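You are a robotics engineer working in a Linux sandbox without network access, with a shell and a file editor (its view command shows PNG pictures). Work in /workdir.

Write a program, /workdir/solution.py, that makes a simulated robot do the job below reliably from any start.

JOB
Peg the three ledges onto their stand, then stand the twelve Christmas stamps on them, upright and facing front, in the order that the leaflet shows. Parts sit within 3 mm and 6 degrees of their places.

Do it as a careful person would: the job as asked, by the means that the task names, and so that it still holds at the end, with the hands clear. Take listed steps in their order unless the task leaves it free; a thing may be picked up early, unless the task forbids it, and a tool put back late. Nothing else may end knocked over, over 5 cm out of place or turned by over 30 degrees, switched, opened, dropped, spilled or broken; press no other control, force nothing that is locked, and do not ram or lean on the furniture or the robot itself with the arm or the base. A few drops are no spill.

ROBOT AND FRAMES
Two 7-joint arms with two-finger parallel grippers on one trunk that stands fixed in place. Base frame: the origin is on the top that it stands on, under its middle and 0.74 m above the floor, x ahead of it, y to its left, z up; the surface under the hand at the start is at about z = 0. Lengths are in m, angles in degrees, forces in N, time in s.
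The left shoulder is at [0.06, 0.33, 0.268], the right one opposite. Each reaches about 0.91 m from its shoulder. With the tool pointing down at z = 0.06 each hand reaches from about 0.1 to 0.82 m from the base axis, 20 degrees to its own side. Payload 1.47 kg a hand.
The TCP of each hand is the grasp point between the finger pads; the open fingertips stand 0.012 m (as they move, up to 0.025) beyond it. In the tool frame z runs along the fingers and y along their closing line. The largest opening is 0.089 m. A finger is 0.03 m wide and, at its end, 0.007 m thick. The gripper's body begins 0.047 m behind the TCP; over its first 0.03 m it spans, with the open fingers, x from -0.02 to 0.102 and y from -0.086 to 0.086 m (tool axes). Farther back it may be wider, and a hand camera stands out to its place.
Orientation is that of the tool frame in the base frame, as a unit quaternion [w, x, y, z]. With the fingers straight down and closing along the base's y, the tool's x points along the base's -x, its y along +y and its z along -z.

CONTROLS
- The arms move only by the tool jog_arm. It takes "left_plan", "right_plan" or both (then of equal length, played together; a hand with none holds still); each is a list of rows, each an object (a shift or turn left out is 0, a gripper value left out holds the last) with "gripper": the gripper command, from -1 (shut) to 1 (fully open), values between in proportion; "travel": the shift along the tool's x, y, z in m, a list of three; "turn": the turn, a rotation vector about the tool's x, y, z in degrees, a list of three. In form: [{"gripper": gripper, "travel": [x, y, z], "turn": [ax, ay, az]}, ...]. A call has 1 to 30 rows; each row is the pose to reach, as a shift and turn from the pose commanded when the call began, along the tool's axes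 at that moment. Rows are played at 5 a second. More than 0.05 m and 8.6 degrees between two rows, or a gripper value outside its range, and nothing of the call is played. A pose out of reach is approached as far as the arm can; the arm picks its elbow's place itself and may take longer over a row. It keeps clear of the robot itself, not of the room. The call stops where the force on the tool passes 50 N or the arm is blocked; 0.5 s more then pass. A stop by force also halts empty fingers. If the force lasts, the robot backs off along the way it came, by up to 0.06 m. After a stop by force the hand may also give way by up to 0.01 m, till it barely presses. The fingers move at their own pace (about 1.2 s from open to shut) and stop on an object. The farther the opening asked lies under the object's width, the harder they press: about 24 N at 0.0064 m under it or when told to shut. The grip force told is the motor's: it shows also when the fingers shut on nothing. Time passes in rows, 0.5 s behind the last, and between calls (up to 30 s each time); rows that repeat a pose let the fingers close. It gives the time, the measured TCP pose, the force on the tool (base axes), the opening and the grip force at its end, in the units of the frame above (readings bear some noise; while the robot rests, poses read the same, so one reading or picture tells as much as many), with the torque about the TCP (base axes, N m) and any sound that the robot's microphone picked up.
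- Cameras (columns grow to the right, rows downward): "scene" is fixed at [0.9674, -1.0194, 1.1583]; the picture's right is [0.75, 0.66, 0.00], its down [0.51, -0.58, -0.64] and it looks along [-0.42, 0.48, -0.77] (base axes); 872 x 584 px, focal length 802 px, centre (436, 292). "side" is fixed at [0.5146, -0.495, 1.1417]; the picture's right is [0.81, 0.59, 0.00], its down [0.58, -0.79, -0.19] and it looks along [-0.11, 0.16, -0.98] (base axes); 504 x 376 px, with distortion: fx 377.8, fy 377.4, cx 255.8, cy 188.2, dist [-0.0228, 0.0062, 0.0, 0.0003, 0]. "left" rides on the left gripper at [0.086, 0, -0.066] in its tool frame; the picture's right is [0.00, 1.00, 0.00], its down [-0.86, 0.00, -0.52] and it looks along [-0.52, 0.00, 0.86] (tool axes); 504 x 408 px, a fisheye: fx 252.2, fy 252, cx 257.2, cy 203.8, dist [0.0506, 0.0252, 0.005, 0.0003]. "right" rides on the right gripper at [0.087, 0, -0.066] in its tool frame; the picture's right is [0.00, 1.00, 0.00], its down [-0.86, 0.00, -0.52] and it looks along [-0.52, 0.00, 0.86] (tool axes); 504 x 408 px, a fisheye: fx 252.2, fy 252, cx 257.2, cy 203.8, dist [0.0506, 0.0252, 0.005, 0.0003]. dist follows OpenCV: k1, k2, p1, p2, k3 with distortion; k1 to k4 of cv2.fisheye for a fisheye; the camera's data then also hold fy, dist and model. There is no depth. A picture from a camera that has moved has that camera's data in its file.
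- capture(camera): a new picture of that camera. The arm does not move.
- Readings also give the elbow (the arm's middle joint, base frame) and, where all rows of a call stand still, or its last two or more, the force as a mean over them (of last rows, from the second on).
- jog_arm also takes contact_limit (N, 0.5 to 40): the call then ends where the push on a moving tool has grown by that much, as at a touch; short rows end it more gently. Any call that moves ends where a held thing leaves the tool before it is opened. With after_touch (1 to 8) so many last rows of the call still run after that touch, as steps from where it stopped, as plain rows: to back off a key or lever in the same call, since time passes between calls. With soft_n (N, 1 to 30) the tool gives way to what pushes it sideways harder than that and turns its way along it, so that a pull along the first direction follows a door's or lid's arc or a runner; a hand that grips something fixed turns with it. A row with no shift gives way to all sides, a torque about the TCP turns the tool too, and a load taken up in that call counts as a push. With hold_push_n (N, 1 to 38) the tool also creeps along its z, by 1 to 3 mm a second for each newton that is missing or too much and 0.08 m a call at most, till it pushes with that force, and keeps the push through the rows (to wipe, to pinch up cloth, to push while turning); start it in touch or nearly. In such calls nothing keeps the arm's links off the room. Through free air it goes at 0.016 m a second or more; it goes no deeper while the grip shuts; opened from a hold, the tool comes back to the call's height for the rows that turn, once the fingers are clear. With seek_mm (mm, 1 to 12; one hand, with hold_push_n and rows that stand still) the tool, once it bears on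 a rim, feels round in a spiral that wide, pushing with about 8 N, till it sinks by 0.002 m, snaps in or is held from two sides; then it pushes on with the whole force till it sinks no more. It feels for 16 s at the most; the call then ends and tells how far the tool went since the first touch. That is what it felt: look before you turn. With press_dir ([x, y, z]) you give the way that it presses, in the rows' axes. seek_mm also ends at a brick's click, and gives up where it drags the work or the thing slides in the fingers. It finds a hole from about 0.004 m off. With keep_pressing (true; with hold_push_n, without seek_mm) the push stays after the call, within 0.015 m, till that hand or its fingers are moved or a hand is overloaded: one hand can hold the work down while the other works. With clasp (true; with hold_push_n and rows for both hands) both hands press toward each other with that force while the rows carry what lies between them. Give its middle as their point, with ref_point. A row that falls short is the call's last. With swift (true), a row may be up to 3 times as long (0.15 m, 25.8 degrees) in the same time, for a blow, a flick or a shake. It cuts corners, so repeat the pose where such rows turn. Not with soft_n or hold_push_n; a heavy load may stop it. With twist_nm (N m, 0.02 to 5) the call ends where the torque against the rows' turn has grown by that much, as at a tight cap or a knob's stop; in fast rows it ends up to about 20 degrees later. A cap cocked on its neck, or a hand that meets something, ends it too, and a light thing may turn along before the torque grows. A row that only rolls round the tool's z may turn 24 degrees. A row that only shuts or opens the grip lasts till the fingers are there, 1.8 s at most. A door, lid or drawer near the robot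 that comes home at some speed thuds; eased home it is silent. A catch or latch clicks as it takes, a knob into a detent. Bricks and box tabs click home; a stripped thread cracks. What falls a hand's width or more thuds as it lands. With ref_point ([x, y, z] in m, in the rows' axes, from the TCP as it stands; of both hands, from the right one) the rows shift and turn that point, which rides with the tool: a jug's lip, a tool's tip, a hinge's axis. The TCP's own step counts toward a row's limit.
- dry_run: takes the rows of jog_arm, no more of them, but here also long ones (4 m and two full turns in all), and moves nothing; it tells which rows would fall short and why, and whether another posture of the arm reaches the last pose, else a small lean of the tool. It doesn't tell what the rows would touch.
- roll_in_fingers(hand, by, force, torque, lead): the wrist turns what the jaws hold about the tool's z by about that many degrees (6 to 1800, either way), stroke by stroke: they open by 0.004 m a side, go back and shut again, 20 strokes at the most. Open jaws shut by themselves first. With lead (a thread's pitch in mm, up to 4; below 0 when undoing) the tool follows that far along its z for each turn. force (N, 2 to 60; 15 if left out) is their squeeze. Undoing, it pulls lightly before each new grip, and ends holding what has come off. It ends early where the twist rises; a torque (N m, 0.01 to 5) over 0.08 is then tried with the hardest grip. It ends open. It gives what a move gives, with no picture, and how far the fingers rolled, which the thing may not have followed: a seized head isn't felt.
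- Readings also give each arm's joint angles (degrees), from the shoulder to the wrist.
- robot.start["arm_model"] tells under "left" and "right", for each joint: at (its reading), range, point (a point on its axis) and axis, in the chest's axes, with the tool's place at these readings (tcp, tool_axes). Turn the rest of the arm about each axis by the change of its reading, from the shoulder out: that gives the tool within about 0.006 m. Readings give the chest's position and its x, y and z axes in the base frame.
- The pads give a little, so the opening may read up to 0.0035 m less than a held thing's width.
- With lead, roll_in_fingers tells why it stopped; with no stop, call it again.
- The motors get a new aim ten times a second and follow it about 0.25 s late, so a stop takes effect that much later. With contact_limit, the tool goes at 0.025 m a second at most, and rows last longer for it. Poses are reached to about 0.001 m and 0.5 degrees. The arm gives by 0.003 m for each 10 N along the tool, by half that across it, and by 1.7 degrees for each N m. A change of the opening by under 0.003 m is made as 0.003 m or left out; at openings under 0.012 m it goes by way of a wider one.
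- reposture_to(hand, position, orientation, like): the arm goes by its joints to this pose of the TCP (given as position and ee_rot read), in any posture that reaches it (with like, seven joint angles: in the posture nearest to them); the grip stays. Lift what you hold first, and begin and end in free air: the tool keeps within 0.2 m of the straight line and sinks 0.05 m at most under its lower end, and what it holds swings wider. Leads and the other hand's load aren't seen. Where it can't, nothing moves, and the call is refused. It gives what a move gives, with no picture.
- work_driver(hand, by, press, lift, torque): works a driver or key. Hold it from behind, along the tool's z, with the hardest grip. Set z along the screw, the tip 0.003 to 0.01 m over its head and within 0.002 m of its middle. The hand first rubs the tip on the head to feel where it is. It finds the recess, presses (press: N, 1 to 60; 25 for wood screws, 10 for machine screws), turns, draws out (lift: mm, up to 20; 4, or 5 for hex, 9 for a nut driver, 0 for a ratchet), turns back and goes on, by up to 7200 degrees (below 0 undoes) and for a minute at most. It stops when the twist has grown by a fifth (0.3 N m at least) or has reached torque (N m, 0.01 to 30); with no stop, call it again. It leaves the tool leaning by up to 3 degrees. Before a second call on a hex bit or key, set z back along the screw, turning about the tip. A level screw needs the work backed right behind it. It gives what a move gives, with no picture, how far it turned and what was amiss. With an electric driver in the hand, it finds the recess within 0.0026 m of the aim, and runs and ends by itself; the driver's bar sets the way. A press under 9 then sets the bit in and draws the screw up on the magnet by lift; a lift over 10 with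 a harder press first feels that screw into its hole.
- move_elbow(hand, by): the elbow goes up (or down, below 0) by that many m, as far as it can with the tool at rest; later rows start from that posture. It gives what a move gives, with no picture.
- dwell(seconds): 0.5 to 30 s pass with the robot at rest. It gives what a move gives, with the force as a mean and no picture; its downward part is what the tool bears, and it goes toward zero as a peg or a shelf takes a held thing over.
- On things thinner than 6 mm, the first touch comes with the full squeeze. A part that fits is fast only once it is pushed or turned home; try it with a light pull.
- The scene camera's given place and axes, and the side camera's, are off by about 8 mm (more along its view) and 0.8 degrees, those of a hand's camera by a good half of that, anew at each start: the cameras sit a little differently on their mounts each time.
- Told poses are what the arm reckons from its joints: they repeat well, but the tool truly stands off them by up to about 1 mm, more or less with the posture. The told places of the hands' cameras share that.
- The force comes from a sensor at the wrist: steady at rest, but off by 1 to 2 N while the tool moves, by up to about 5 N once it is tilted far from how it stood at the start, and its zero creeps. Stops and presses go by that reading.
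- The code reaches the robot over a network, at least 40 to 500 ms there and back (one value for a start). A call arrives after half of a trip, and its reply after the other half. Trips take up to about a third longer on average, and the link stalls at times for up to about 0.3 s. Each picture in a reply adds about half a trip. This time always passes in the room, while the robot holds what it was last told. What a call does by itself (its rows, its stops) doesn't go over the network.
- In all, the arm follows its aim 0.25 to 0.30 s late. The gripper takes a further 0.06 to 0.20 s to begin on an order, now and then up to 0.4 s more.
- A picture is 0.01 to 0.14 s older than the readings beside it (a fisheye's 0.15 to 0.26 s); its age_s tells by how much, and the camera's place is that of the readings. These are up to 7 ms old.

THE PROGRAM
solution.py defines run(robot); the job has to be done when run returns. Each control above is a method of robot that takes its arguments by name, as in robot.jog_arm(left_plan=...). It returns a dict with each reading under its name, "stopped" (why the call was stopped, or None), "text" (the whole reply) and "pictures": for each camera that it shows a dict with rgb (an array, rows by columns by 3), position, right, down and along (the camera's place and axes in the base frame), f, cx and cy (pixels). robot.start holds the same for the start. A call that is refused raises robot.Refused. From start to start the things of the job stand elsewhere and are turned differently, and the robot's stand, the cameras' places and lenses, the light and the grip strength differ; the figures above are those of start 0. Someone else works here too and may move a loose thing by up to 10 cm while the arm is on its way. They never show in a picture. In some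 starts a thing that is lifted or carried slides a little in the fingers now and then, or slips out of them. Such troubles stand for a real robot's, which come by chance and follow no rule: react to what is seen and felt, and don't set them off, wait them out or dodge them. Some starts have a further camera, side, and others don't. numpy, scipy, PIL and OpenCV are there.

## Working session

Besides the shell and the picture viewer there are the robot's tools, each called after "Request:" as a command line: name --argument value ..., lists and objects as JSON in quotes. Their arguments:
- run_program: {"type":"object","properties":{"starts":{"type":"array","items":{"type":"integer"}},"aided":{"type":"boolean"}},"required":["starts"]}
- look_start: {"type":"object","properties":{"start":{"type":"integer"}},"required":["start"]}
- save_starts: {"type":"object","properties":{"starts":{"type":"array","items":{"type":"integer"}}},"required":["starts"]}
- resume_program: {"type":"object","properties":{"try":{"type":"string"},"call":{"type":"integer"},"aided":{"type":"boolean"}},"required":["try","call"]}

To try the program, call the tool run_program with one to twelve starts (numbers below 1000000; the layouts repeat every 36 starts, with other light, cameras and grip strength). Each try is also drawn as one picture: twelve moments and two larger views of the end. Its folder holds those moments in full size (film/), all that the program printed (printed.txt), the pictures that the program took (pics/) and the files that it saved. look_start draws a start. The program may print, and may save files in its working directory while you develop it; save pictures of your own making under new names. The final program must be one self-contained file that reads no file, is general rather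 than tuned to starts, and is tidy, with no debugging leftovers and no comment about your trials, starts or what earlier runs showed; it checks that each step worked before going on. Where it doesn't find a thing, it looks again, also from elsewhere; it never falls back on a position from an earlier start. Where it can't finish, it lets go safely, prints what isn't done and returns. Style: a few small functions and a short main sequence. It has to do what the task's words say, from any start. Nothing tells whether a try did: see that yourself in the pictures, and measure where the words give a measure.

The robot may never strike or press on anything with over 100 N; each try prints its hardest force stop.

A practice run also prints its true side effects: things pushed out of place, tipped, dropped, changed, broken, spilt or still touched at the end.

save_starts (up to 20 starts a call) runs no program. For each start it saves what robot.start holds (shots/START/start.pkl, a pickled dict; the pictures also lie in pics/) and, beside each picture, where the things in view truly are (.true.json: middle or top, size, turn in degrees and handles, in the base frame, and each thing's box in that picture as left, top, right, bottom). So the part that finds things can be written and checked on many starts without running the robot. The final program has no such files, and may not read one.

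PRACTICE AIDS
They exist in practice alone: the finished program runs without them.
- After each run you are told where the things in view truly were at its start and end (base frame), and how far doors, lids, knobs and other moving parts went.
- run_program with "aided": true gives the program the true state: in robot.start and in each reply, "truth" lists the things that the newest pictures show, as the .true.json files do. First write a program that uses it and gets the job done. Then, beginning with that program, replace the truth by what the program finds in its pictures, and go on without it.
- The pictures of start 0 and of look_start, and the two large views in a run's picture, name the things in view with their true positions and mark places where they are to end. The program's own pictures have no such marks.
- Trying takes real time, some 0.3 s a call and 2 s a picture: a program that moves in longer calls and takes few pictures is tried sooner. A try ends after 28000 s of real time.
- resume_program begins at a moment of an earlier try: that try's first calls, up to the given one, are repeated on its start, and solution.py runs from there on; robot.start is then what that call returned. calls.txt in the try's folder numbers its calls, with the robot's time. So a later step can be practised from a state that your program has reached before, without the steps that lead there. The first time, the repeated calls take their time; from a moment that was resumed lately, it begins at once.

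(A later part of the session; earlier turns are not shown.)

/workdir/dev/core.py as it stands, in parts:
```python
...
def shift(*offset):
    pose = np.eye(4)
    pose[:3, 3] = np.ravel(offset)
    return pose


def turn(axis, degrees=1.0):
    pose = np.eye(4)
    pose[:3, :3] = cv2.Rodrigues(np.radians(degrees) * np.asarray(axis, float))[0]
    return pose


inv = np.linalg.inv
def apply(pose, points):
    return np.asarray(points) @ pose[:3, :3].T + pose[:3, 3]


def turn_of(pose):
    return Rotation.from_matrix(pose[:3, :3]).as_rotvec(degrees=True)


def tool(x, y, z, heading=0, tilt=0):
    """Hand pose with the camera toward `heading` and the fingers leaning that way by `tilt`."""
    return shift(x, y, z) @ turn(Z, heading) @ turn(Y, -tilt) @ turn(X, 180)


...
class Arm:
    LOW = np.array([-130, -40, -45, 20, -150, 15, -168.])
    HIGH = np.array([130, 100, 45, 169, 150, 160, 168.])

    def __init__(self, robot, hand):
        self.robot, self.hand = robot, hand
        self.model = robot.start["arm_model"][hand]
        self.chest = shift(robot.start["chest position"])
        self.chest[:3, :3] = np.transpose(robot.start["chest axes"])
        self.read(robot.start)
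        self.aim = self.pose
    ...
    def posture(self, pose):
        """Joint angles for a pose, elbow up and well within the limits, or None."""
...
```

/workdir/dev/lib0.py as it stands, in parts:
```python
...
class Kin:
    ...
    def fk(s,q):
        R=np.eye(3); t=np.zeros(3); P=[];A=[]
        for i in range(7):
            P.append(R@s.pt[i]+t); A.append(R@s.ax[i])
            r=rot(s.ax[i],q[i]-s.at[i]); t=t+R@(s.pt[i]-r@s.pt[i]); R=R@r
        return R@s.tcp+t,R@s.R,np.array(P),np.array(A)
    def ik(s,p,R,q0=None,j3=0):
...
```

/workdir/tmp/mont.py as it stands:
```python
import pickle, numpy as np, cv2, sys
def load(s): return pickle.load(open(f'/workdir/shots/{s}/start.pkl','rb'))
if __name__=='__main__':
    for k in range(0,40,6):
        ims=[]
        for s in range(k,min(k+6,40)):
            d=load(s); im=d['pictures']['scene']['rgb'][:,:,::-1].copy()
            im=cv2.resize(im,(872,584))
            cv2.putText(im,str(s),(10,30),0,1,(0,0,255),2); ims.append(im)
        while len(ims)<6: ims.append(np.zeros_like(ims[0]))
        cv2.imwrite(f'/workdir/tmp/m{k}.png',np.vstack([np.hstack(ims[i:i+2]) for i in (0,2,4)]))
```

```bash
cd /workdir; sed -i 's/LOW = np.array(\[-130, -40, -45, 20, -150, 15, -168.\])/LOW = np.array([-130, -50, -45, 20, -150, 15, -168.])/; s/HIGH = np.array(\[130, 100, 45, 169, 150, 160, 168.\])/HIGH = np.array([130, 100, 45, 171, 150, 160, 168.])/' dev/core.py
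cat > dev/sim0.py <<'E'
"""offline helpers: clearance of the arm along paths"""
import sys,json,time; sys.path[:0]=['/workdir/tmp','/workdir/dev']
from core import *
from mont import load
from lib0 import Kin
np.set_printoptions(precision=3,suppress=True,linewidth=170)
class Rb: pass
def setup(s):
    r=Rb(); r.start=load(s); A=Arm(r,'right'); A.K=Kin(r.start,'right')
    T={}
    for c in ('scene','side','left','right'):
        try:
            for t in json.load(open(f'/workdir/shots/{s}/pics/000_{c}.true.json'))['things']: T[t['name']+str(t['centre'])]=t
        except FileNotFoundError: pass
    T=list(T.values()); st=[t for t in T if t['name']=='ledge stand'][0]
    return A,shift(*st['centre'][:2],0)@turn(Z,st['yaw']-90),T
def box(a,b,n=4): return np.stack(np.meshgrid(*[np.linspace(a[i],b[i],n) for i in range(3)]),-1).reshape(-1,3)
HAND=np.vstack([box([-.015,-.045,-.047],[.015,.045,.02]),box([-.02,-.086,-.077],[.02,.086,-.047]),box([0,-.03,-.1],[.102,.03,-.047]),box([-.065,-.045,-.25],[.045,.045,-.08])])
def dbox(P,a,b): 
    d=np.maximum(np.array(a)-P,P-np.array(b)); return (np.linalg.norm(np.maximum(d,0),axis=1)+np.minimum(d.max(1),0)).min()
def clear(A,S,q,stamps):
    p,R,P,_=A.K.fk(q); H=apply(inv(S),HAND@R.T+p); W=apply(inv(S),np.linspace(P[3],P[5],8))
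    B=[([-.08,-.164,0],[x+.026,.164,z+.015]) for x,z in((-.053,.117),(.001,.072),(.055,.027))]
    if stamps: B+=[([x-.012,-.13,0],[x+.012,.13,z+.066]) for x,z in((-.053,.117),(.001,.072),(.055,.027))]
    ds=min(min(dbox(H,*b),dbox(W,*b)-0.06) for b in B)
    Lf=shift(-0.186,-0.335,0.004)@turn(Z,25)@turn(Y,-30)
    dl=min(dbox(apply(inv(Lf),H),[-.01,-.21,0],[0,.21,.3]),dbox(apply(inv(Lf),W),[-.01,-.21,0],[0,.21,.3])-0.06)
    return np.array([ds,dl,H[:,2].min()-0.035,apply(inv(S),P[3])[0]+0.53-0.08])
def jpath(A,S,q0,q1,stamps=False): return np.min([clear(A,S,q,stamps) for q in np.linspace(q0,q1,15)],0)
def lpath(A,S,p0,p1,stamps=False):
    w=inv(p0)@p1; out=[]; q=A.posture(p0); qs=[]
    for s in np.linspace(0,1,15):
        p=p0@shift(w[:3,3]*s)@turn(turn_of(w)*s); q,e=A.K.ik(p[:3,3],p[:3,:3],q,q[2]); out.append(clear(A,S,q,stamps)); qs.append(q)
    qs=np.array(qs); return np.min(out,0),np.round([qs[:,1].min(),qs[:,3].max(),qs[:,5].min(),abs(qs[:,6]).max()])
E
cat > tmp/k3.py <<'E'
import sys; sys.path[:0]=['/workdir/dev']
from sim0 import *
HUB=(0.20,0,0.2,0,0)
SUR=[HUB,(0.04,-0.06,0.17,-90,40),(0.16,-0.26,0.16,-60,15),(0.14,-0.28,0.16,0,15),(0.18,-0.26,0.16,50,10),(0.20,-0.30,0.16,0,-20),(-0.08,-0.35,0.28,10,-35),(0.20,-0.30,0.16,0,-20),HUB,(0.04,0.06,0.17,90,40),(0.14,0.28,0.16,0,15),(0.22,0.28,0.16,-40,-15),HUB]
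for s in (2,34,15,21,23):
    A,S,T=setup(s); print(s,S[:2,3])
    for a,b in zip(SUR,SUR[1:]):
        pa,pb=S@tool(*a),S@tool(*b); qa,qb=A.posture(pa),A.posture(pb)
        if qa is None or qb is None: print('  none',a,b); continue
        print('  ',b,np.round(qb),'J',jpath(A,S,qa,qb),'L',*lpath(A,S,pa,pb))
E
python tmp/k3.py
```

```text
2 [ 0.327 -0.265]
   (0.04, -0.06, 0.17, -90, 40) [ 26. -15.  -0. 147. -37.  72. 135.] J [0.026 0.29  0.099 0.16 ] L [0.026 0.286 0.11  0.152] [-17. 147.  51. 135.]
   (0.16, -0.26, 0.16, -60, 15) [-22.  -2.   0. 135. -16.  36.  50.] J [0.026 0.29  0.085 0.16 ] L [0.026 0.283 0.102 0.142] [-18. 150.  36. 135.]
   (0.14, -0.28, 0.16, 0, 15) [-30.  -4.  -0. 138.  13.  34. -40.] J [0.128 0.298 0.1   0.209] L [0.128 0.298 0.102 0.208] [ -5. 139.  30.  50.]
   (0.18, -0.26, 0.16, 50, 10) [-27.   6.   0. 122.  13.  50. -85.] J [0.128 0.298 0.102 0.209] L [0.127 0.298 0.102 0.209] [ -4. 138.  34.  85.]
   (0.2, -0.3, 0.16, 0, -20) [-23.  29.  -0.  88.  -8.  82. -21.] J [0.135 0.318 0.095 0.259] L [0.135 0.318 0.1   0.259] [  6. 122.  50.  85.]
   (-0.08, -0.35, 0.28, 10, -35) [-38. -10.  -0. 121. -25.  93. -44.] J [0.17  0.182 0.101 0.184] L [0.154 0.182 0.101 0.184] [-10. 121.  82.  44.]
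   (0.2, -0.3, 0.16, 0, -20) [-23.  29.  -0.  88.  -8.  82. -21.] J [0.17  0.182 0.101 0.184] L [0.154 0.182 0.101 0.184] [-10. 121.  82.  44.]
   (0.2, 0, 0.2, 0, 0) [  8.   2.  -0. 119.   0.  59.   8.] J [0.164 0.33  0.101 0.245] L [0.151 0.33  0.101 0.245] [  2. 119.  59.  21.]
   (0.04, 0.06, 0.17, 90, 40) [  -1.  -22.    0.  155.   48.   59. -121.] J [0.026 0.27  0.105 0.12 ] L [0.026 0.27  0.11  0.119] [-23. 155.  44. 121.]
   (0.14, 0.28, 0.16, 0, 15) [ 43.  10.  -0. 120. -16.  40.  55.] J [0.026 0.27  0.086 0.12 ] L [0.026 0.263 0.101 0.113] [-24. 157.  17. 121.]
   (0.22, 0.28, 0.16, -40, -15) [30. 32.  0. 84. 15. 70. 64.] J [0.128 0.356 0.099 0.256] L [0.128 0.356 0.102 0.256] [ 10. 120.  40.  64.]
   (0.2, 0, 0.2, 0, 0) [  8.   2.  -0. 119.   0.  59.   8.] J [0.16  0.33  0.102 0.245] L [0.147 0.33  0.102 0.245] [  2. 119.  59.  64.]
34 [ 0.236 -0.218]
   (0.04, -0.06, 0.17, -90, 40) [ 43. -25.  -0. 154. -28.  82. 145.] J [0.026 0.283 0.096 0.218] L [0.026 0.266 0.11  0.192] [-29. 155.  55. 145.]
   (0.16, -0.26, 0.16, -60, 15) [-20. -22.  -0. 154. -16.  37.  52.] J [0.026 0.283 0.08  0.206] L [0.026 0.236 0.102 0.141] [-37. 163.  37. 145.]
   (0.14, -0.28, 0.16, 0, 15) [-31. -25.   0. 157.  13.  36. -41.] J [0.128 0.295 0.1   0.209] L [0.128 0.293 0.102 0.203] [-26. 159.  32.  52.]
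   (0.18, -0.26, 0.16, 50, 10) [-27. -12.   0. 143.  13.  48. -86.] J [0.128 0.295 0.102 0.209] L [0.127 0.295 0.102 0.209] [-25. 157.  36.  86.]
   (0.2, -0.3, 0.16, 0, -20) [-23.   9.  -0. 115.  -8.  74. -19.] J [0.135 0.33  0.096 0.264] L [0.135 0.33  0.1   0.264] [-12. 143.  48.  86.]
   (-0.08, -0.35, 0.28, 10, -35) [-42. -30.  -0. 139. -27.  94. -48.] J [0.17  0.182 0.101 0.198] L [0.154 0.182 0.101 0.198] [-30. 139.  74.  48.]
   (0.2, -0.3, 0.16, 0, -20) [-23.   9.  -0. 115.  -8.  74. -19.] J [0.17  0.182 0.101 0.198] L [0.154 0.182 0.101 0.198] [-30. 139.  74.  48.]
   (0.2, 0, 0.2, 0, 0) [ 17. -13.  -0. 135.  -0.  58.  17.] J [0.164 0.325 0.101 0.26 ] L [0.151 0.325 0.101 0.26 ] [-13. 135.  58.  19.]
   (0.04, 0.06, 0.17, 90, 40) [  -1.  -48.   12.  171.   56.   64. -112.] J [0.026 0.208 0.109 0.093] L [0.026 0.196 0.11  0.099] [-47. 172.  43. 107.]
   (0.14, 0.28, 0.16, 0, 15) [ 55.   6.  -0. 125. -18.  42.  68.] J [0.026 0.208 0.102 0.093] L [0.026 0.2   0.101 0.093] [-48. 172.  16. 112.]
   (0.22, 0.28, 0.16, -40, -15) [ 39.  22.   0. 100.  17.  62.  71.] J [0.128 0.376 0.099 0.321] L [0.128 0.376 0.102 0.321] [  6. 125.  42.  71.]
   (0.2, 0, 0.2, 0, 0) [ 17. -13.  -0. 135.  -0.  58.  17.] J [0.162 0.325 0.102 0.26 ] L [0.147 0.325 0.102 0.26 ] [-13. 135.  58.  71.]
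15 [ 0.287 -0.337]
   (0.04, -0.06, 0.17, -90, 40) [ 15. -29.  -0. 159. -42.  69. 127.] J [0.026 0.294 0.102 0.128] L [0.026 0.293 0.11  0.123] [-30. 159.  48. 127.]
   (0.16, -0.26, 0.16, -60, 15) [-33.  -3.   0. 136. -12.  34.  37.] J [0.026 0.294 0.09  0.128] L [0.026 0.294 0.102 0.122] [-30. 160.  32. 127.]
   (0.14, -0.28, 0.16, 0, 15) [-41.  -2.  -0. 135.  16.  37. -53.] J [0.128 0.302 0.1   0.253] L [0.128 0.302 0.102 0.249] [ -4. 138.  30.  53.]
   (0.18, -0.26, 0.16, 50, 10) [-37.   7.   0. 120.  13.  52. -95.] J [0.128 0.302 0.102 0.253] L [0.127 0.302 0.102 0.253] [ -2. 135.  37.  95.]
   (0.2, -0.3, 0.16, 0, -20) [-31.  28.  -0.  89. -10.  80. -28.] J [0.135 0.349 0.095 0.295] L [0.135 0.349 0.1   0.294] [  7. 120.  52.  95.]
   (-0.08, -0.35, 0.28, 10, -35) [-49.  -6.  -0. 118. -30.  88. -53.] J [0.17  0.182 0.101 0.237] L [0.154 0.182 0.101 0.237] [ -6. 118.  80.  53.]
   (0.2, -0.3, 0.16, 0, -20) [-31.  28.  -0.  89. -10.  80. -28.] J [0.17  0.182 0.101 0.237] L [0.154 0.182 0.101 0.237] [ -6. 118.  80.  53.]
   (0.2, 0, 0.2, 0, 0) [ -1.  -6.  -0. 129.   0.  58.  -1.] J [0.166 0.356 0.101 0.243] L [0.151 0.356 0.101 0.243] [ -6. 129.  58.  28.]
   (0.04, 0.06, 0.17, 90, 40) [ -18.  -28.    0.  158.   40.   70. -129.] J [0.026 0.311 0.101 0.135] L [0.026 0.31  0.11  0.128] [-29. 158.  49. 129.]
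   (0.14, 0.28, 0.16, 0, 15) [ 40.  -4.   0. 137. -16.  36.  52.] J [0.025 0.311 0.078 0.135] L [0.026 0.274 0.101 0.093] [-36. 166.  21. 129.]
   (0.22, 0.28, 0.16, -40, -15) [ 26.  19.   0. 104.  15.  64.  58.] J [0.128 0.375 0.1   0.248] L [0.128 0.375 0.102 0.248] [ -4. 137.  36.  58.]
   (0.2, 0, 0.2, 0, 0) [ -1.  -6.  -0. 129.   0.  58.  -1.] J [0.159 0.363 0.102 0.243] L [0.147 0.363 0.102 0.243] [ -6. 129.  58.  58.]
21 [ 0.334 -0.32 ]
   (0.04, -0.06, 0.17, -90, 40) [ 16. -18.  -0. 150. -42.  67. 129.] J [0.026 0.306 0.101 0.137] L [0.026 0.305 0.11  0.132] [-19. 150.  48. 129.]
   (0.16, -0.26, 0.16, -60, 15) [-28.   3.   0. 129. -14.  36.  43.] J [0.026 0.306 0.088 0.137] L [0.026 0.304 0.102 0.132] [-19. 151.  34. 129.]
   (0.14, -0.28, 0.16, 0, 15) [-36.   2.  -0. 130.  15.  36. -47.] J [0.128 0.302 0.1   0.228] L [0.128 0.302 0.102 0.226] [  1. 132.  31.  47.]
   (0.18, -0.26, 0.16, 50, 10) [-32.  12.   0. 114.  12.  53. -90.] J [0.128 0.302 0.102 0.228] L [0.127 0.302 0.102 0.228] [  2. 130.  36.  90.]
   (0.2, -0.3, 0.16, 0, -20) [-28.  35.  -0.  78.  -9.  85. -25.] J [0.135 0.329 0.095 0.272] L [0.135 0.329 0.1   0.272] [ 12. 114.  53.  90.]
   (-0.08, -0.35, 0.28, 10, -35) [-43.  -2.  -0. 113. -27.  91. -48.] J [0.17  0.182 0.101 0.206] L [0.154 0.182 0.101 0.206] [ -2. 113.  85.  48.]
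   (0.2, -0.3, 0.16, 0, -20) [-28.  35.  -0.  78.  -9.  85. -25.] J [0.17  0.182 0.101 0.206] L [0.154 0.182 0.101 0.206] [ -2. 113.  85.  48.]
   (0.2, 0, 0.2, 0, 0) [  1.   3.  -0. 119.   0.  59.   1.] J [0.166 0.338 0.101 0.241] L [0.151 0.338 0.101 0.241] [  3. 119.  59.  25.]
   (0.04, 0.06, 0.17, 90, 40) [ -12.  -19.   -0.  151.   44.   65. -127.] J [0.026 0.299 0.102 0.131] L [0.026 0.299 0.11  0.127] [-20. 151.  47. 127.]
   (0.14, 0.28, 0.16, 0, 15) [ 38.   4.   0. 128. -15.  37.  49.] J [0.026 0.299 0.079 0.131] L [0.026 0.289 0.101 0.107] [-24. 157.  19. 127.]
   (0.22, 0.28, 0.16, -40, -15) [25. 28.  0. 90. 15. 69. 59.] J [0.128 0.368 0.1   0.235] L [0.128 0.368 0.102 0.235] [  4. 128.  37.  59.]
   (0.2, 0, 0.2, 0, 0) [  1.   3.  -0. 119.   0.  59.   1.] J [0.158 0.349 0.102 0.241] L [0.147 0.349 0.102 0.241] [  3. 119.  59.  59.]
23 [ 0.277 -0.215]
   (0.04, -0.06, 0.17, -90, 40) [ 38. -18.  -0. 149. -31.  79. 143.] J [0.026 0.287 0.097 0.201] L [0.026 0.276 0.11  0.184] [-21. 149.  53. 143.]
   (0.16, -0.26, 0.16, -60, 15) [-17. -14.  -0. 147. -17.  37.  55.] J [0.026 0.287 0.082 0.2  ] L [0.026 0.259 0.102 0.15 ] [-27. 156.  37. 143.]
   (0.14, -0.28, 0.16, 0, 15) [-27. -18.   0. 151.  12.  34. -37.] J [0.128 0.288 0.1   0.199] L [0.128 0.287 0.102 0.197] [-18. 152.  31.  55.]
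   (0.18, -0.26, 0.16, 50, 10) [-24.  -6.   0. 136.  13.  48. -83.] J [0.128 0.288 0.102 0.199] L [0.127 0.288 0.102 0.199] [-18. 151.  33.  83.]
   (0.2, -0.3, 0.16, 0, -20) [-20.  16.  -0. 106.  -7.  77. -18.] J [0.135 0.319 0.096 0.255] L [0.135 0.319 0.1   0.255] [ -6. 136.  48.  83.]
   (-0.08, -0.35, 0.28, 10, -35) [-37. -24.  -0. 134. -25.  95. -44.] J [0.17  0.182 0.101 0.177] L [0.154 0.182 0.101 0.177] [-24. 134.  77.  44.]
   (0.2, -0.3, 0.16, 0, -20) [-20.  16.  -0. 106.  -7.  77. -18.] J [0.17  0.182 0.101 0.177] L [0.154 0.182 0.101 0.177] [-24. 134.  77.  44.]
   (0.2, 0, 0.2, 0, 0) [ 15.  -5.  -0. 128.   0.  58.  15.] J [0.163 0.325 0.101 0.258] L [0.151 0.325 0.101 0.258] [ -5. 128.  58.  18.]
   (0.04, 0.06, 0.17, 90, 40) [  12.  -34.    0.  164.   52.   54. -112.] J [0.026 0.23  0.108 0.115] L [0.026 0.23  0.11  0.115] [-34. 164.  41. 112.]
   (0.14, 0.28, 0.16, 0, 15) [ 51.  10.  -0. 119. -17.  43.  64.] J [0.026 0.23  0.098 0.115] L [0.026 0.229 0.101 0.115] [-34. 165.  14. 112.]
   (0.22, 0.28, 0.16, -40, -15) [37. 29.  0. 89. 16. 66. 70.] J [0.128 0.361 0.099 0.298] L [0.128 0.361 0.102 0.298] [ 10. 119.  43.  70.]
   (0.2, 0, 0.2, 0, 0) [ 15.  -5.  -0. 128.   0.  58.  15.] J [0.161 0.325 0.102 0.258] L [0.147 0.325 0.102 0.258] [ -5. 128.  58.  70.]
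```

```bash
cd /workdir; cat > dev/e5.py <<'E'

ORDER=[['snowman','candy cane','cottage','lantern'],['cocoa','wool hat','pudding','skate'],['sled','robin','drum','bow']]
STEPS=[(-0.053,0.117),(0.001,0.072),(0.055,0.027)]
import json
np.set_printoptions(precision=4,suppress=True,linewidth=200)
def ext(w): return 0.012+np.sqrt(0.055**2-(0.035465-(0.0889-w)/2)**2)-0.042
def run(robot):
    L=Arm(robot,'left'); A=Arm(robot,'right'); T={}; LOG=[]
    def upd(tr):
        for t in tr:
            if t['name']!='stamp ledge': T[t['name']]=t
        T['ledges']=[t for t in tr if t['name']=='stamp ledge']
    upd(robot.start['truth'])
    def say(tag,st):
        r=A.reply; print(tag,'t=%.1f'%r['t'],A.pose[:3,3],'err',np.round((A.pose-A.aim)[:3,3]*1000,1),np.round(turn_of(inv(A.aim)@A.pose),1),'q',np.round(r['right_joint angles']).astype(int),'F',r['right_wrist_force'],'T',r['right_wrist_torque'],'o',A.opening,r['right_grasp_force'],[l for l in r['text'].split('\n') if not l.startswith(('left','right','chest','t:')) and 'as much as was asked' not in l] or '', 'TOUCH' if st and 'asked' in st else '')
    def go(tag,*a,**k): st=A.go(*a,**k); say(tag,st); return st
    def swing(tag,p): st=A.swing(p); say(tag,st)
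    def look(tag,cam='right',rest=True):
        if rest: A.go(A.aim,rest=2)
        r=robot.capture(camera=cam); upd(r['truth']); pic=r['pictures'][cam]
        LOG.append(dict(tag=tag,truth=r['truth'],pose=A.pose.tolist(),aim=A.aim.tolist(),opening=A.opening,position=list(pic['position']),cam=cam)); json.dump(LOG,open('log.json','w'))
    def stand():
        st=T['ledge stand']; return shift(*st['centre'][:2],0)@turn(Z,st['yaw']-90)
    def desc(t): return t['name'],t['centre'],t['yaw'],t['tilt']
    L.go(shift(0.36,0.50,0.34)@turn(Z,45)@shift(-L.aim[:3,3])@L.aim)
    swing('over',tool(0.47,-0.28,0.26,0,12)); look('over')
    S=stand(); HUB=(0.20,0,0.2,0,0)
    for i,v in enumerate([(0.05,-0.08,0.18,-90,30),(0.16,-0.26,0.16,-60,15),(0.14,-0.28,0.16,0,15),(0.18,-0.26,0.16,50,10),(0.20,-0.30,0.16,0,-20),(-0.08,-0.35,0.28,10,-35),(-0.10,-0.33,0.27,20,-42),HUB,(0.06,0.09,0.18,90,25),(0.14,0.28,0.16,0,15),(0.22,0.28,0.16,-40,-15),HUB]):
        swing('v%d'%i,S@tool(*v)); look('v%d'%i)
    for row in (2,1,0):
        swing('lview',S@tool(0.2,0,0.2,0,20)); look('L%d_view'%row); S=stand()
        for attempt in range(3):
            ls=sorted([t for t in T['ledges'] if t['centre'][2]<0.02],key=lambda t:t['centre'][0])
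            if not ls: break
            l=ls[0]; Lp=shift(*l['centre'][:2],0.007)@turn(Z,l['yaw']-90); G=tool(0,0.0056,0.0297,-90,40); n='L%d%d_'%(row,attempt)
            swing('lgo',shift(0,0,0.10)@Lp@G); go('open',A.aim,0.054,rest=3); look(n+'a')
            l2=min(T['ledges'],key=lambda t:np.linalg.norm(np.subtract(t['centre'],l['centre'])))
            if l2['centre']!=l['centre']: print('MOVED',desc(l),desc(l2)); continue
            go('down',shift(0,0,0.025)@Lp@G,rest=3); look(n+'a2',rest=False)
            l2=min(T['ledges'],key=lambda t:np.linalg.norm(np.subtract(t['centre'],l['centre'])))
            if l2['centre']!=l['centre']: print('MOVED LATE',desc(l),desc(l2)); go('up',shift(0,0,0.1)@A.aim); look('x'); continue
            go('down',Lp@G,contact_limit=4); go('shut',A.aim,0,rest=3); look(n+'b',rest=False)
            x,z=STEPS[row]; tgt=S@shift(x,0,z)@G
            def held(tag):
                look(n+tag,rest=False); e=A.pose@inv(G); t=min(T['ledges'] or [l],key=lambda t:np.linalg.norm(np.subtract(t['centre'],e[:3,3]))); print('   held',tag,np.round((t['centre']-e[:3,3]-Z*0.0075)*1000,1),t['yaw'],t['tilt'],t['foot_top_z'])
            go('lift',shift(0,0,0.02)@A.aim,step=0.01,rest=3); held('c')
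            p=A.aim.copy(); p[2,3]=tgt[2,3]+0.03; go('rise',p,step=0.025)
            go('beside',shift(0.032,0,0.03)@tgt,step=0.025,rest=3); held('d')
            if A.opening<0.02: print('DROPPED'); look('drop','scene'); go('up',shift(0,0,0.05)@A.aim); swing('lview',S@tool(0.2,0,0.2,0,20)); look('drop2'); continue
            go('above',shift(0,0,0.022)@tgt,step=0.015,rest=3); held('e')
            go('insert',shift(0,0,-0.004)@tgt,step=0.002,contact_limit=4); print('left',(A.pose-tgt)[:3,3])
            go('open',A.aim,0.048,rest=3); go('up',shift(0,0,0.05)@A.aim,step=0.02,rest=3); look(n+'f',rest=False)
            go('out',shift(0.15-x,0,0.0)@A.aim); break
    for row in range(3):
        for col in range(4):
            name=ORDER[row][col]+' stamp'
            for attempt in range(3):
                s=T[name]; w,_,h=s['size']; n='S%d%d%d_'%(row,col,attempt)
                if s['tilt']!=90 or s['centre'][2]>0.03: print('LOST',desc(s)); break
                P=shift(s['centre'])@turn(Z,s['yaw']-90)@turn(Y,-90); G=tool(0.0005,0,0.0196-h/2,0,-45)@shift(0,0,-ext(w))
                if A.posture(P@G) is None or A.posture(shift(0,0,0.07)@P@G) is None: print('NO POSTURE',desc(s)); break
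                swing('hub',S@tool(0.2,np.sign(P[1,3]-S[1,3])*0.15,0.16,0,0)); 
                swing('sgo',shift(0,0,0.07)@P@G); go('over',shift(0,0,0.04)@P@G,w+0.016,rest=4); look(n+'a',rest=False)
                if T[name]['centre']!=s['centre']: print('MOVED',desc(s),desc(T[name])); go('up',shift(0,0,0.05)@A.aim); continue
                go('down',shift(0,0,0.008)@P@G); go('down',P@G,contact_limit=4); go('shut',A.aim,0,rest=3); look(n+'b',rest=False)
                def held(tag):
                    look(n+tag,rest=False); e=A.pose@inv(G); t=T[name]; print('   held',tag,np.round(e[:3,:3].T@(t['centre']-e[:3,3])*1000,1),t['yaw'],t['tilt'])
                go('lift',shift(0,0,0.05)@A.aim,step=0.02)
                go('tilt',tool(*A.aim[:3,3],0,10))
                x,z=STEPS[row]; tgt=S@shift(x,(col-1.5)*0.07,z+0.012+h/2)@G
                go('stage',S@tool(0.17,(col-1.5)*0.07,0.10,0,-25))
                go('stage2',shift(0.06,0,0.03)@tgt,step=0.025,rest=3); held('c')
                if A.opening<0.02: print('DROPPED',desc(T[name])); look('drop','scene'); go('back',S@tool(0.2,(col-1.5)*0.07,0.2,0,-10)); look('drop2'); print(desc(T[name])); continue
                go('above',shift(0,0,0.012)@tgt,step=0.02,rest=3); held('d')
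                go('set',shift(0,0,-0.008)@tgt,step=0.002,contact_limit=2); print('left',(A.pose-tgt)[:3,3])
                go('open',A.aim,w+0.010,rest=3); go('back',A.aim@shift(0,0,-0.05),step=0.015,rest=3); look(n+'e',rest=False); print('   PLACED',desc(T[name]),apply(inv(S),T[name]['centre'])-[x,(col-1.5)*0.07,z+0.012+h/2])
                go('stage',S@tool(0.17,(col-1.5)*0.07,max(0.14,A.aim[2,3]),0,-20)); S=stand(); break
    swing('end',S@tool(0.2,0,0.2,0,-30)); look('end')
E
cat dev/core.py dev/e5.py > solution.py; python -c "import solution"
```

```text
(no output)
```

Request:
run_program --starts '[34,15,21]' --aided true

```text
start 34: the program ran to its end; ended at 344 s after 238 calls; force stops 0; side effects: none; picture: runs/009_start34/film.png
truly, at the start (base frame, m): ledge stand middle [0.236, -0.218, 0.07], turned 90.0 degrees; stamp ledge middle [0.497, -0.221, 0.015], turned 90.0 degrees; stamp ledge middle [0.431, -0.217, 0.015], turned 90.0 degrees; stamp ledge middle [0.365, -0.213, 0.015], turned 90.0 degrees; sled stamp middle [0.272, -0.479, 0.023], turned 85.0 degrees; robin stamp middle [0.446, 0.131, 0.023], turned 91.0 degrees; drum stamp middle [0.359, -0.479, 0.023], turned 91.0 degrees; bow stamp middle [0.447, -0.565, 0.023], turned 96.0 degrees; cocoa stamp middle [0.36, -0.565, 0.023], turned 91.0 degrees; wool hat stamp middle [0.272, 0.131, 0.023], turned 92.0 degrees; pudding stamp middle [0.446, -0.479, 0.023], turned 96.0 degrees; skate stamp middle [0.446, 0.045, 0.023], turned 95.0 degrees; snowman stamp middle [0.359, 0.131, 0.023], turned 84.0 degrees; candy cane stamp middle [0.359, 0.045, 0.023], turned 96.0 degrees; cottage stamp middle [0.273, -0.565, 0.023], turned 92.0 degrees; lantern stamp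 middle [0.272, 0.045, 0.023], turned 90.0 degrees
truly, at the end (base frame, m): ledge stand middle [0.236, -0.218, 0.07], turned 90.0 degrees; stamp ledge middle [0.183, -0.218, 0.125], turned 90.0 degrees; stamp ledge middle [0.237, -0.218, 0.08], turned 90.0 degrees; stamp ledge middle [0.291, -0.218, 0.035], turned 90.0 degrees; sled stamp middle [0.266, -0.525, 0.023], turned 71.0 degrees; robin stamp middle [0.57, -0.082, 0.023], turned 54.0 degrees; drum stamp middle [0.291, -0.183, 0.059], turned 90.0 degrees; bow stamp middle [0.291, -0.113, 0.06], turned 90.0 degrees; cocoa stamp middle [0.237, -0.323, 0.107], turned 90.0 degrees; wool hat stamp middle [0.518, -0.087, 0.023], turned 158.0 degrees; pudding stamp middle [0.237, -0.183, 0.106], turned 90.0 degrees; skate stamp middle [0.517, -0.15, 0.023], turned 53.0 degrees; snowman stamp middle [0.553, -0.028, 0.023], turned 26.0 degrees; candy cane stamp middle [0.479, -0.117, 0.023], turned 53.0 degrees; cottage stamp middle [0.184, -0.183, 0.154], turned 90.0 degrees; lantern stamp middle [0.441, -0.08, 0.023], turned 53.0 degrees
006 -0.6448  0.0795] err [-0.  -0.7 -0.4] [-0.  -0.1  0.2] q [ -38    7  -12  143  103   30 -136] F [0.2, -0.1, 0.7] T [0.04, 0.08, -0.11] o 0.062 0.1  
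down t=318.5 [ 0.4004 -0.6446  0.0479] err [-0.2 -0.5  0. ] [-0.1  0.   0.1] q [ -38   13  -12  142  109   33 -144] F [0.1, 0.1, 0.6] T [0.02, 0.06, -0.12] o 0.062 0.0  
down t=319.5 [ 0.4002 -0.6441  0.0397] err [-0.4  0.  -0.2] [-0.2 -0.1  0.2] q [ -38   15  -12  142  111   33 -145] F [0.2, 0.1, 0.5] T [0.02, 0.06, -0.13] o 0.062 0.1  
shut t=321.6 [ 0.4002 -0.6441  0.0399] err [-0.4  0.   0. ] [-0.   0.   0.2] q [ -38   14  -12  142  111   33 -145] F [0.1, 0.1, 0.9] T [0.02, 0.07, -0.13] o 0.046 26.4  
lift t=323.0 [ 0.4    -0.6438  0.0902] err [-0.6  0.3  0.3] [-0.  -0.1  0.2] q [ -37    5  -12  144  100   30 -134] F [0.3, 0.1, 0.2] T [0.03, 0.07, -0.13] o 0.046 27.2  
tilt t=324.7 [ 0.3997 -0.6449  0.0901] err [-0.9 -0.8  0.2] [0.1 0.3 0.2] q [-28   8 -17 135  18  31 -60] F [0.1, 0.0, 0.4] T [0.02, 0.02, -0.03] o 0.046 27.3  
stage t=328.1 [ 0.4052 -0.1127  0.0998] err [-0.8  0.3 -0.2] [-0.1 -0.1  0. ] q [ 11  16  17 118   7  68  24] F [0.0, -0.1, 0.1] T [-0.03, 0.02, 0.06] o 0.046 27.1  
stage2 t=330.0 [ 0.3678 -0.1131  0.105 ] err [-0.1 -0.1  0. ] [ 0.2 -0.  -0.2] q [  9  26  17 109  12  87  22] F [0.2, 0.0, 0.0] T [-0.1, 0.08, 0.11] o 0.046 26.7  
   held c [ 0.1  0.  -0.5] 90.0 0
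above t=332.2 [ 0.3077 -0.1134  0.0874] err [-0.2 -0.4  0.4] [-0.1 -0.   0. ] q [ 10  19  18 123  15  80  22] F [0.0, 0.0, 0.1] T [-0.1, 0.05, 0.1] o 0.046 27.1  
   held d [ 0.2  0.4 -0.9] 90.0 0
set t=334.6 [ 0.3081 -0.1131  0.0759] err [ 0.2 -0.1  0. ] [-0.1 -0.   0. ] q [ 10  21  18 123  14  78  22] F [-0.1, 0.1, 1.0] T [-0.09, 0.05, 0.12] o 0.046 26.3  TOUCH
left [ 0.0002 -0.0001  0.0009]
open t=336.5 [ 0.3081 -0.1131  0.0759] err [ 0.2 -0.1  0. ] [-0.1 -0.   0. ] q [ 10  21  18 123  14  78  22] F [-0.1, 0.0, 0.4] T [-0.1, 0.05, 0.11] o 0.0562 0.0  
back t=338.6 [ 0.3433 -0.1132  0.1113] err [ 0.1 -0.2  0. ] [-0.1 -0.   0. ] q [  9  22  18 114  13  86  22] F [-0.2, -0.2, 0.3] T [-0.08, 0.05, 0.08] o 0.0562 0.1  
   PLACED ('bow stamp', [0.291, -0.113, 0.06], 90.0, 0) [-0.     -0.      0.0005]
stage t=340.2 [ 0.4053 -0.1131  0.1402] err [-0.7 -0.1  0.2] [ 0.1 -0.3 -0. ] q [ 11   9  17 120   7  69  24] F [-0.2, 0.1, 0.0] T [-0.06, 0.01, 0.06] o 0.0562 0.1  
end t=342.3 [ 0.4364 -0.2176  0.1999] err [ 0.4  0.4 -0.1] [ 0.1  0.1 -0. ] q [ 12  11   1 107   6  91  11] F [-0.2, 0.1, 0.1] T [-0.08, 0.03, 0.08] o 0.0562 0.1

start 15: the program ran to its end; ended at 515 s after 355 calls; force stops 0; side effects: none; picture: runs/009_start15/film.png
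truly, at the start (base frame, m): ledge stand middle [0.287, -0.337, 0.07], turned 90.0 degrees; stamp ledge middle [0.548, -0.341, 0.015], turned 90.0 degrees; stamp ledge middle [0.482, -0.337, 0.015], turned 90.0 degrees; stamp ledge middle [0.416, -0.333, 0.015], turned 90.0 degrees; sled stamp middle [0.322, -0.599, 0.023], turned 84.0 degrees; robin stamp middle [0.497, 0.011, 0.023], turned 91.0 degrees; drum stamp middle [0.409, -0.599, 0.023], turned 91.0 degrees; bow stamp middle [0.496, -0.685, 0.023], turned 96.0 degrees; cocoa stamp middle [0.409, -0.685, 0.023], turned 91.0 degrees; wool hat stamp middle [0.323, 0.011, 0.023], turned 92.0 degrees; pudding stamp middle [0.496, -0.599, 0.023], turned 96.0 degrees; skate stamp middle [0.497, -0.075, 0.023], turned 94.0 degrees; snowman stamp middle [0.41, 0.011, 0.023], turned 84.0 degrees; candy cane stamp middle [0.41, -0.075, 0.023], turned 96.0 degrees; cottage stamp middle [0.322, -0.685, 0.023], turned 91.0 degrees; lantern stamp middle [0.323, -0.075, 0.023], turned 90.0 degrees
truly, at the end (base frame, m): ledge stand middle [0.287, -0.337, 0.07], turned 90.0 degrees; stamp ledge middle [0.234, -0.337, 0.125], turned 90.0 degrees; stamp ledge middle [0.288, -0.336, 0.08], turned 90.0 degrees; stamp ledge middle [0.342, -0.337, 0.035], turned 90.0 degrees; sled stamp middle [0.343, -0.442, 0.058], turned 90.0 degrees; robin stamp middle [0.343, -0.372, 0.06], turned 90.0 degrees; drum stamp middle [0.343, -0.302, 0.059], turned 90.0 degrees; bow stamp middle [0.343, -0.232, 0.06], turned 90.0 degrees; cocoa stamp middle [0.289, -0.442, 0.107], turned 90.0 degrees; wool hat stamp middle [0.289, -0.372, 0.107], turned 90.0 degrees; pudding stamp middle [0.29, -0.302, 0.106], turned 90.0 degrees;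 skate stamp middle [0.289, -0.232, 0.108], turned 90.0 degrees; snowman stamp middle [0.235, -0.442, 0.156], turned 90.0 degrees; candy cane stamp middle [0.235, -0.371, 0.155], turned 90.0 degrees; cottage stamp middle [0.235, -0.301, 0.154], turned 90.0 degrees; lantern stamp middle [0.235, -0.231, 0.156], turned 90.0 degrees
89.7 [ 0.4801 -0.6865  0.0801] err [-0.5  0.1  0.2] [0.1 0.1 0.1] q [ -49   21    0  124   83   36 -127] F [-0.3, 0.9, 0.0] T [-0.09, -0.04, -0.11] o 0.0619 0.1  
down t=490.8 [ 0.4803 -0.6868  0.048 ] err [-0.3 -0.2  0.1] [0.1 0.2 0.1] q [ -50   26    1  123   88   35 -132] F [-0.4, 1.4, -1.0] T [-0.12, -0.15, -0.14] o 0.0619 0.1  
down t=491.8 [ 0.4803 -0.6862  0.0391] err [-0.3  0.4 -0.8] [0.  0.2 0.2] q [ -50   27    1  122   89   35 -134] F [-0.2, 0.9, 0.2] T [-0.07, -0.03, -0.12] o 0.0619 0.1  
shut t=493.9 [ 0.4803 -0.6864  0.0395] err [-0.3  0.2 -0.4] [0.1 0.2 0.1] q [ -50   27    1  122   89   35 -134] F [-0.3, 1.0, 0.6] T [-0.09, -0.01, -0.13] o 0.0459 20.8  
lift t=495.3 [ 0.4806 -0.6862  0.0897] err [ 0.   0.4 -0.2] [0.  0.1 0.2] q [ -49   20    0  124   82   36 -125] F [-0.2, 1.0, 0.0] T [-0.1, -0.02, -0.13] o 0.0459 20.2  
tilt t=497.2 [ 0.4807 -0.6864  0.0901] err [0.1 0.2 0.2] [-0.2 -0.1 -0. ] q [-25  22 -18 116  22  38 -58] F [-0.8, 0.6, -0.3] T [-0.08, -0.16, -0.03] o 0.0459 21.2  
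stage t=500.2 [ 0.4568 -0.2318  0.1008] err [-0.2  0.2  0.8] [ 0.1  0.  -0. ] q [ 14  17  -2 116   6  72   8] F [-1.1, 0.7, 0.3] T [-0.09, -0.22, 0.05] o 0.0459 20.1  
stage2 t=502.1 [ 0.4188 -0.2321  0.1056] err [-0.1 -0.1  0.6] [0.  0.2 0.1] q [ 12  27  -2 105   8  92   7] F [-1.4, 1.2, 0.6] T [-0.13, -0.25, 0.12] o 0.0459 20.2  
   held c [ 1.   0.1 -2. ] 90.0 0
above t=504.4 [ 0.3588 -0.2323  0.087 ] err [-0.1 -0.3  0. ] [0.  0.2 0.1] q [ 13  20  -1 120   9  85   7] F [-1.5, 1.1, 0.6] T [-0.11, -0.24, 0.13] o 0.0459 20.1  
   held d [ 1.   0.3 -1.4] 90.0 0
set t=506.7 [ 0.359  -0.232   0.0771] err [ 0.1  0.  -0. ] [0.  0.2 0.1] q [ 13  21  -1 120   9  83   7] F [-1.3, 0.6, 1.5] T [-0.08, -0.24, 0.08] o 0.0459 21.0  TOUCH
left [0.0001 0.     0.0021]
open t=508.6 [ 0.359 -0.232  0.077] err [ 0.1  0.  -0.1] [0.  0.2 0.1] q [ 13  21  -1 120   9  83   7] F [-1.3, 0.9, 1.0] T [-0.1, -0.25, 0.08] o 0.056 0.2  
back t=510.6 [ 0.3943 -0.2324  0.112 ] err [ 0.1 -0.4 -0.5] [0.  0.2 0.1] q [ 12  22  -2 111   8  91   8] F [-1.4, 1.2, 1.0] T [-0.13, -0.25, 0.13] o 0.056 0.1  
   PLACED ('bow stamp', [0.343, -0.232, 0.06], 90.0, 0) [0.001  0.     0.0005]
stage t=512.3 [ 0.4567 -0.2322  0.1401] err [-0.3 -0.2  0.1] [ 0.1 -0.3 -0.1] q [ 14  10  -2 118   5  72   9] F [-1.1, 0.6, 0.5] T [-0.07, -0.19, 0.02] o 0.056 0.0  
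end t=513.8 [ 0.4866 -0.337   0.2003] err [-0.4  0.   0.3] [ 0.3 -0.   0.1] q [-1 18  0 97  0 94 -1] F [-1.2, 0.9, 0.3] T [-0.12, -0.18, 0.05] o 0.056 0.1

start 21: the program ran to its end; ended at 672 s after 384 calls; force stops 0; side effects: none; picture: runs/009_start21/film.png
truly, at the start (base frame, m): ledge stand middle [0.334, -0.32, 0.07], turned 90.0 degrees; stamp ledge middle [0.595, -0.325, 0.015], turned 90.0 degrees; stamp ledge middle [0.529, -0.32, 0.015], turned 90.0 degrees; stamp ledge middle [0.463, -0.316, 0.015], turned 90.0 degrees; sled stamp middle [0.37, -0.582, 0.023], turned 84.0 degrees; robin stamp middle [0.544, 0.028, 0.023], turned 91.0 degrees; drum stamp middle [0.457, -0.582, 0.023], turned 91.0 degrees; bow stamp middle [0.544, -0.668, 0.023], turned 96.0 degrees; cocoa stamp middle [0.457, -0.668, 0.023], turned 91.0 degrees; wool hat stamp middle [0.37, 0.028, 0.023], turned 92.0 degrees; pudding stamp middle [0.544, -0.582, 0.023], turned 96.0 degrees; skate stamp middle [0.544, -0.058, 0.023], turned 94.0 degrees; snowman stamp middle [0.457, 0.028, 0.023], turned 84.0 degrees; candy cane stamp middle [0.457, -0.058, 0.023], turned 96.0 degrees; cottage stamp middle [0.37, -0.668, 0.023], turned 91.0 degrees; lantern stamp middle [0.37, -0.058, 0.023], turned 90.0 degrees
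truly, at the end (base frame, m): ledge stand middle [0.334, -0.32, 0.07], turned 90.0 degrees; stamp ledge middle [0.281, -0.32, 0.125], turned 90.0 degrees; stamp ledge middle [0.335, -0.321, 0.08], turned 90.0 degrees; stamp ledge middle [0.389, -0.32, 0.035], turned 90.0 degrees; sled stamp middle [0.39, -0.424, 0.058], turned 90.0 degrees; robin stamp middle [0.39, -0.356, 0.06], turned 90.0 degrees; drum stamp middle [0.387, -0.285, 0.059], turned 90.0 degrees; bow stamp middle [0.389, -0.215, 0.06], turned 90.0 degrees; cocoa stamp middle [0.335, -0.425, 0.107], turned 90.0 degrees; wool hat stamp middle [0.335, -0.355, 0.107], turned 90.0 degrees; pudding stamp middle [0.336, -0.285, 0.106], turned 90.0 degrees; skate stamp middle [0.335, -0.215, 0.108], turned 90.0 degrees; snowman stamp middle [0.281, -0.425, 0.156], turned 90.0 degrees; candy cane stamp middle [0.281, -0.355, 0.155], turned 90.0 degrees; cottage stamp middle [0.281, -0.285, 0.154], turned 90.0 degrees; lantern stamp middle [0.282, -0.215, 0.156], turned 90.0 degrees
over t=639.0 [ 0.5285 -0.671   0.0798] err [-0.1 -0.4 -0.1] [ 0.  -0.   0.2] q [ -44   24    1  120   85   32 -123] F [-1.1, 0.2, -0.3] T [-0.01, -0.15, -0.04] o 0.062 0.0  
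down t=640.7 [ 0.5289 -0.6706  0.0478] err [ 0.3  0.  -0.1] [0.2 0.1 0.1] q [ -44   29    2  118   90   32 -129] F [-1.0, -0.5, -0.1] T [0.05, -0.1, 0.05] o 0.062 0.0  
down t=641.9 [ 0.5288 -0.6704  0.0397] err [ 0.2  0.2 -0.2] [ 0.  -0.   0.2] q [ -44   30    2  118   91   32 -130] F [-0.9, 0.2, -0.7] T [-0.02, -0.18, -0.04] o 0.062 0.1  
shut t=644.3 [ 0.5288 -0.6704  0.0398] err [ 0.2  0.2 -0.1] [ 0.2 -0.   0.1] q [ -44   30    2  118   91   31 -130] F [-0.9, 0.2, -0.5] T [-0.02, -0.16, -0.05] o 0.046 27.4  
lift t=646.4 [ 0.5284 -0.6702  0.0898] err [-0.2  0.4 -0.1] [ 0.  -0.   0.2] q [ -43   23    0  120   84   32 -121] F [-1.0, -0.1, -0.9] T [0.01, -0.16, -0.02] o 0.046 27.3  
tilt t=648.3 [ 0.528  -0.6714  0.0893] err [-0.6 -0.8 -0.6] [ 0.  -0.4  0. ] q [-19  27 -20 108  24  40 -54] F [-0.5, -0.3, -0.8] T [0.05, -0.1, 0.0] o 0.046 26.8  
stage t=652.4 [ 0.5035 -0.2154  0.1   ] err [-0.5 -0.4  0. ] [0.  0.  0.2] q [ 22  26 -11 103  10  76   6] F [-0.1, 0.1, -0.7] T [-0.01, 0.0, 0.0] o 0.046 27.6  
stage2 t=655.3 [ 0.4664 -0.215   0.1053] err [0.5 0.  0.3] [ 0.1 -0.   0.1] q [18 37 -9 90 12 99  6] F [0.1, 0.3, -0.5] T [-0.03, 0.0, 0.03] o 0.046 27.2  
   held c [ 0.5 -0.1 -0.8] 90.0 0
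above t=658.3 [ 0.4058 -0.2147  0.0868] err [-0.1  0.3 -0.2] [0.1 0.1 0.1] q [ 20  28  -9 108  12  90   6] F [0.0, 0.1, -0.5] T [0.0, 0.01, 0.01] o 0.046 27.2  
   held d [ 0.1 -0.4 -0.3] 90.0 0
set t=661.5 [ 0.4059 -0.2149  0.0756] err [ 0.   0.1 -0. ] [ 0.1 -0.  -0. ] q [ 20  29  -9 108  12  88   6] F [0.1, 0.1, 0.2] T [0.01, 0.05, 0.02] o 0.046 26.6  TOUCH
left [0.     0.0001 0.0006]
open t=663.6 [ 0.4059 -0.2149  0.0756] err [ 0.   0.1 -0. ] [ 0.1 -0.  -0. ] q [ 20  29  -9 108  12  88   6] F [0.1, 0.3, -0.3] T [-0.02, 0.03, 0.03] o 0.0562 0.0  
back t=665.9 [ 0.441  -0.2154  0.1109] err [-0.2 -0.4 -0.1] [ 0.1 -0.  -0. ] q [19 32 -9 97 12 96  6] F [0.1, 0.1, -0.6] T [-0.01, 0.05, 0.01] o 0.0562 0.2  
   PLACED ('bow stamp', [0.389, -0.215, 0.06], 90.0, 0) [-0.      0.      0.0005]
stage t=668.2 [ 0.5043 -0.2149  0.1402] err [0.3 0.1 0.2] [ 0.2 -0.   0.2] q [ 22  19 -10 106   8  75   8] F [-0.4, 0.4, -0.4] T [-0.05, -0.03, 0.02] o 0.0562 0.1  
end t=669.8 [ 0.5343 -0.3201  0.2002] err [ 0.3 -0.1  0.2] [0.1 0.2 0.1] q [ 1 28  0 83  1 99  1] F [-0.1, 0.5, -0.2] T [-0.06, -0.02, 0.06] o 0.0562 0.0
```

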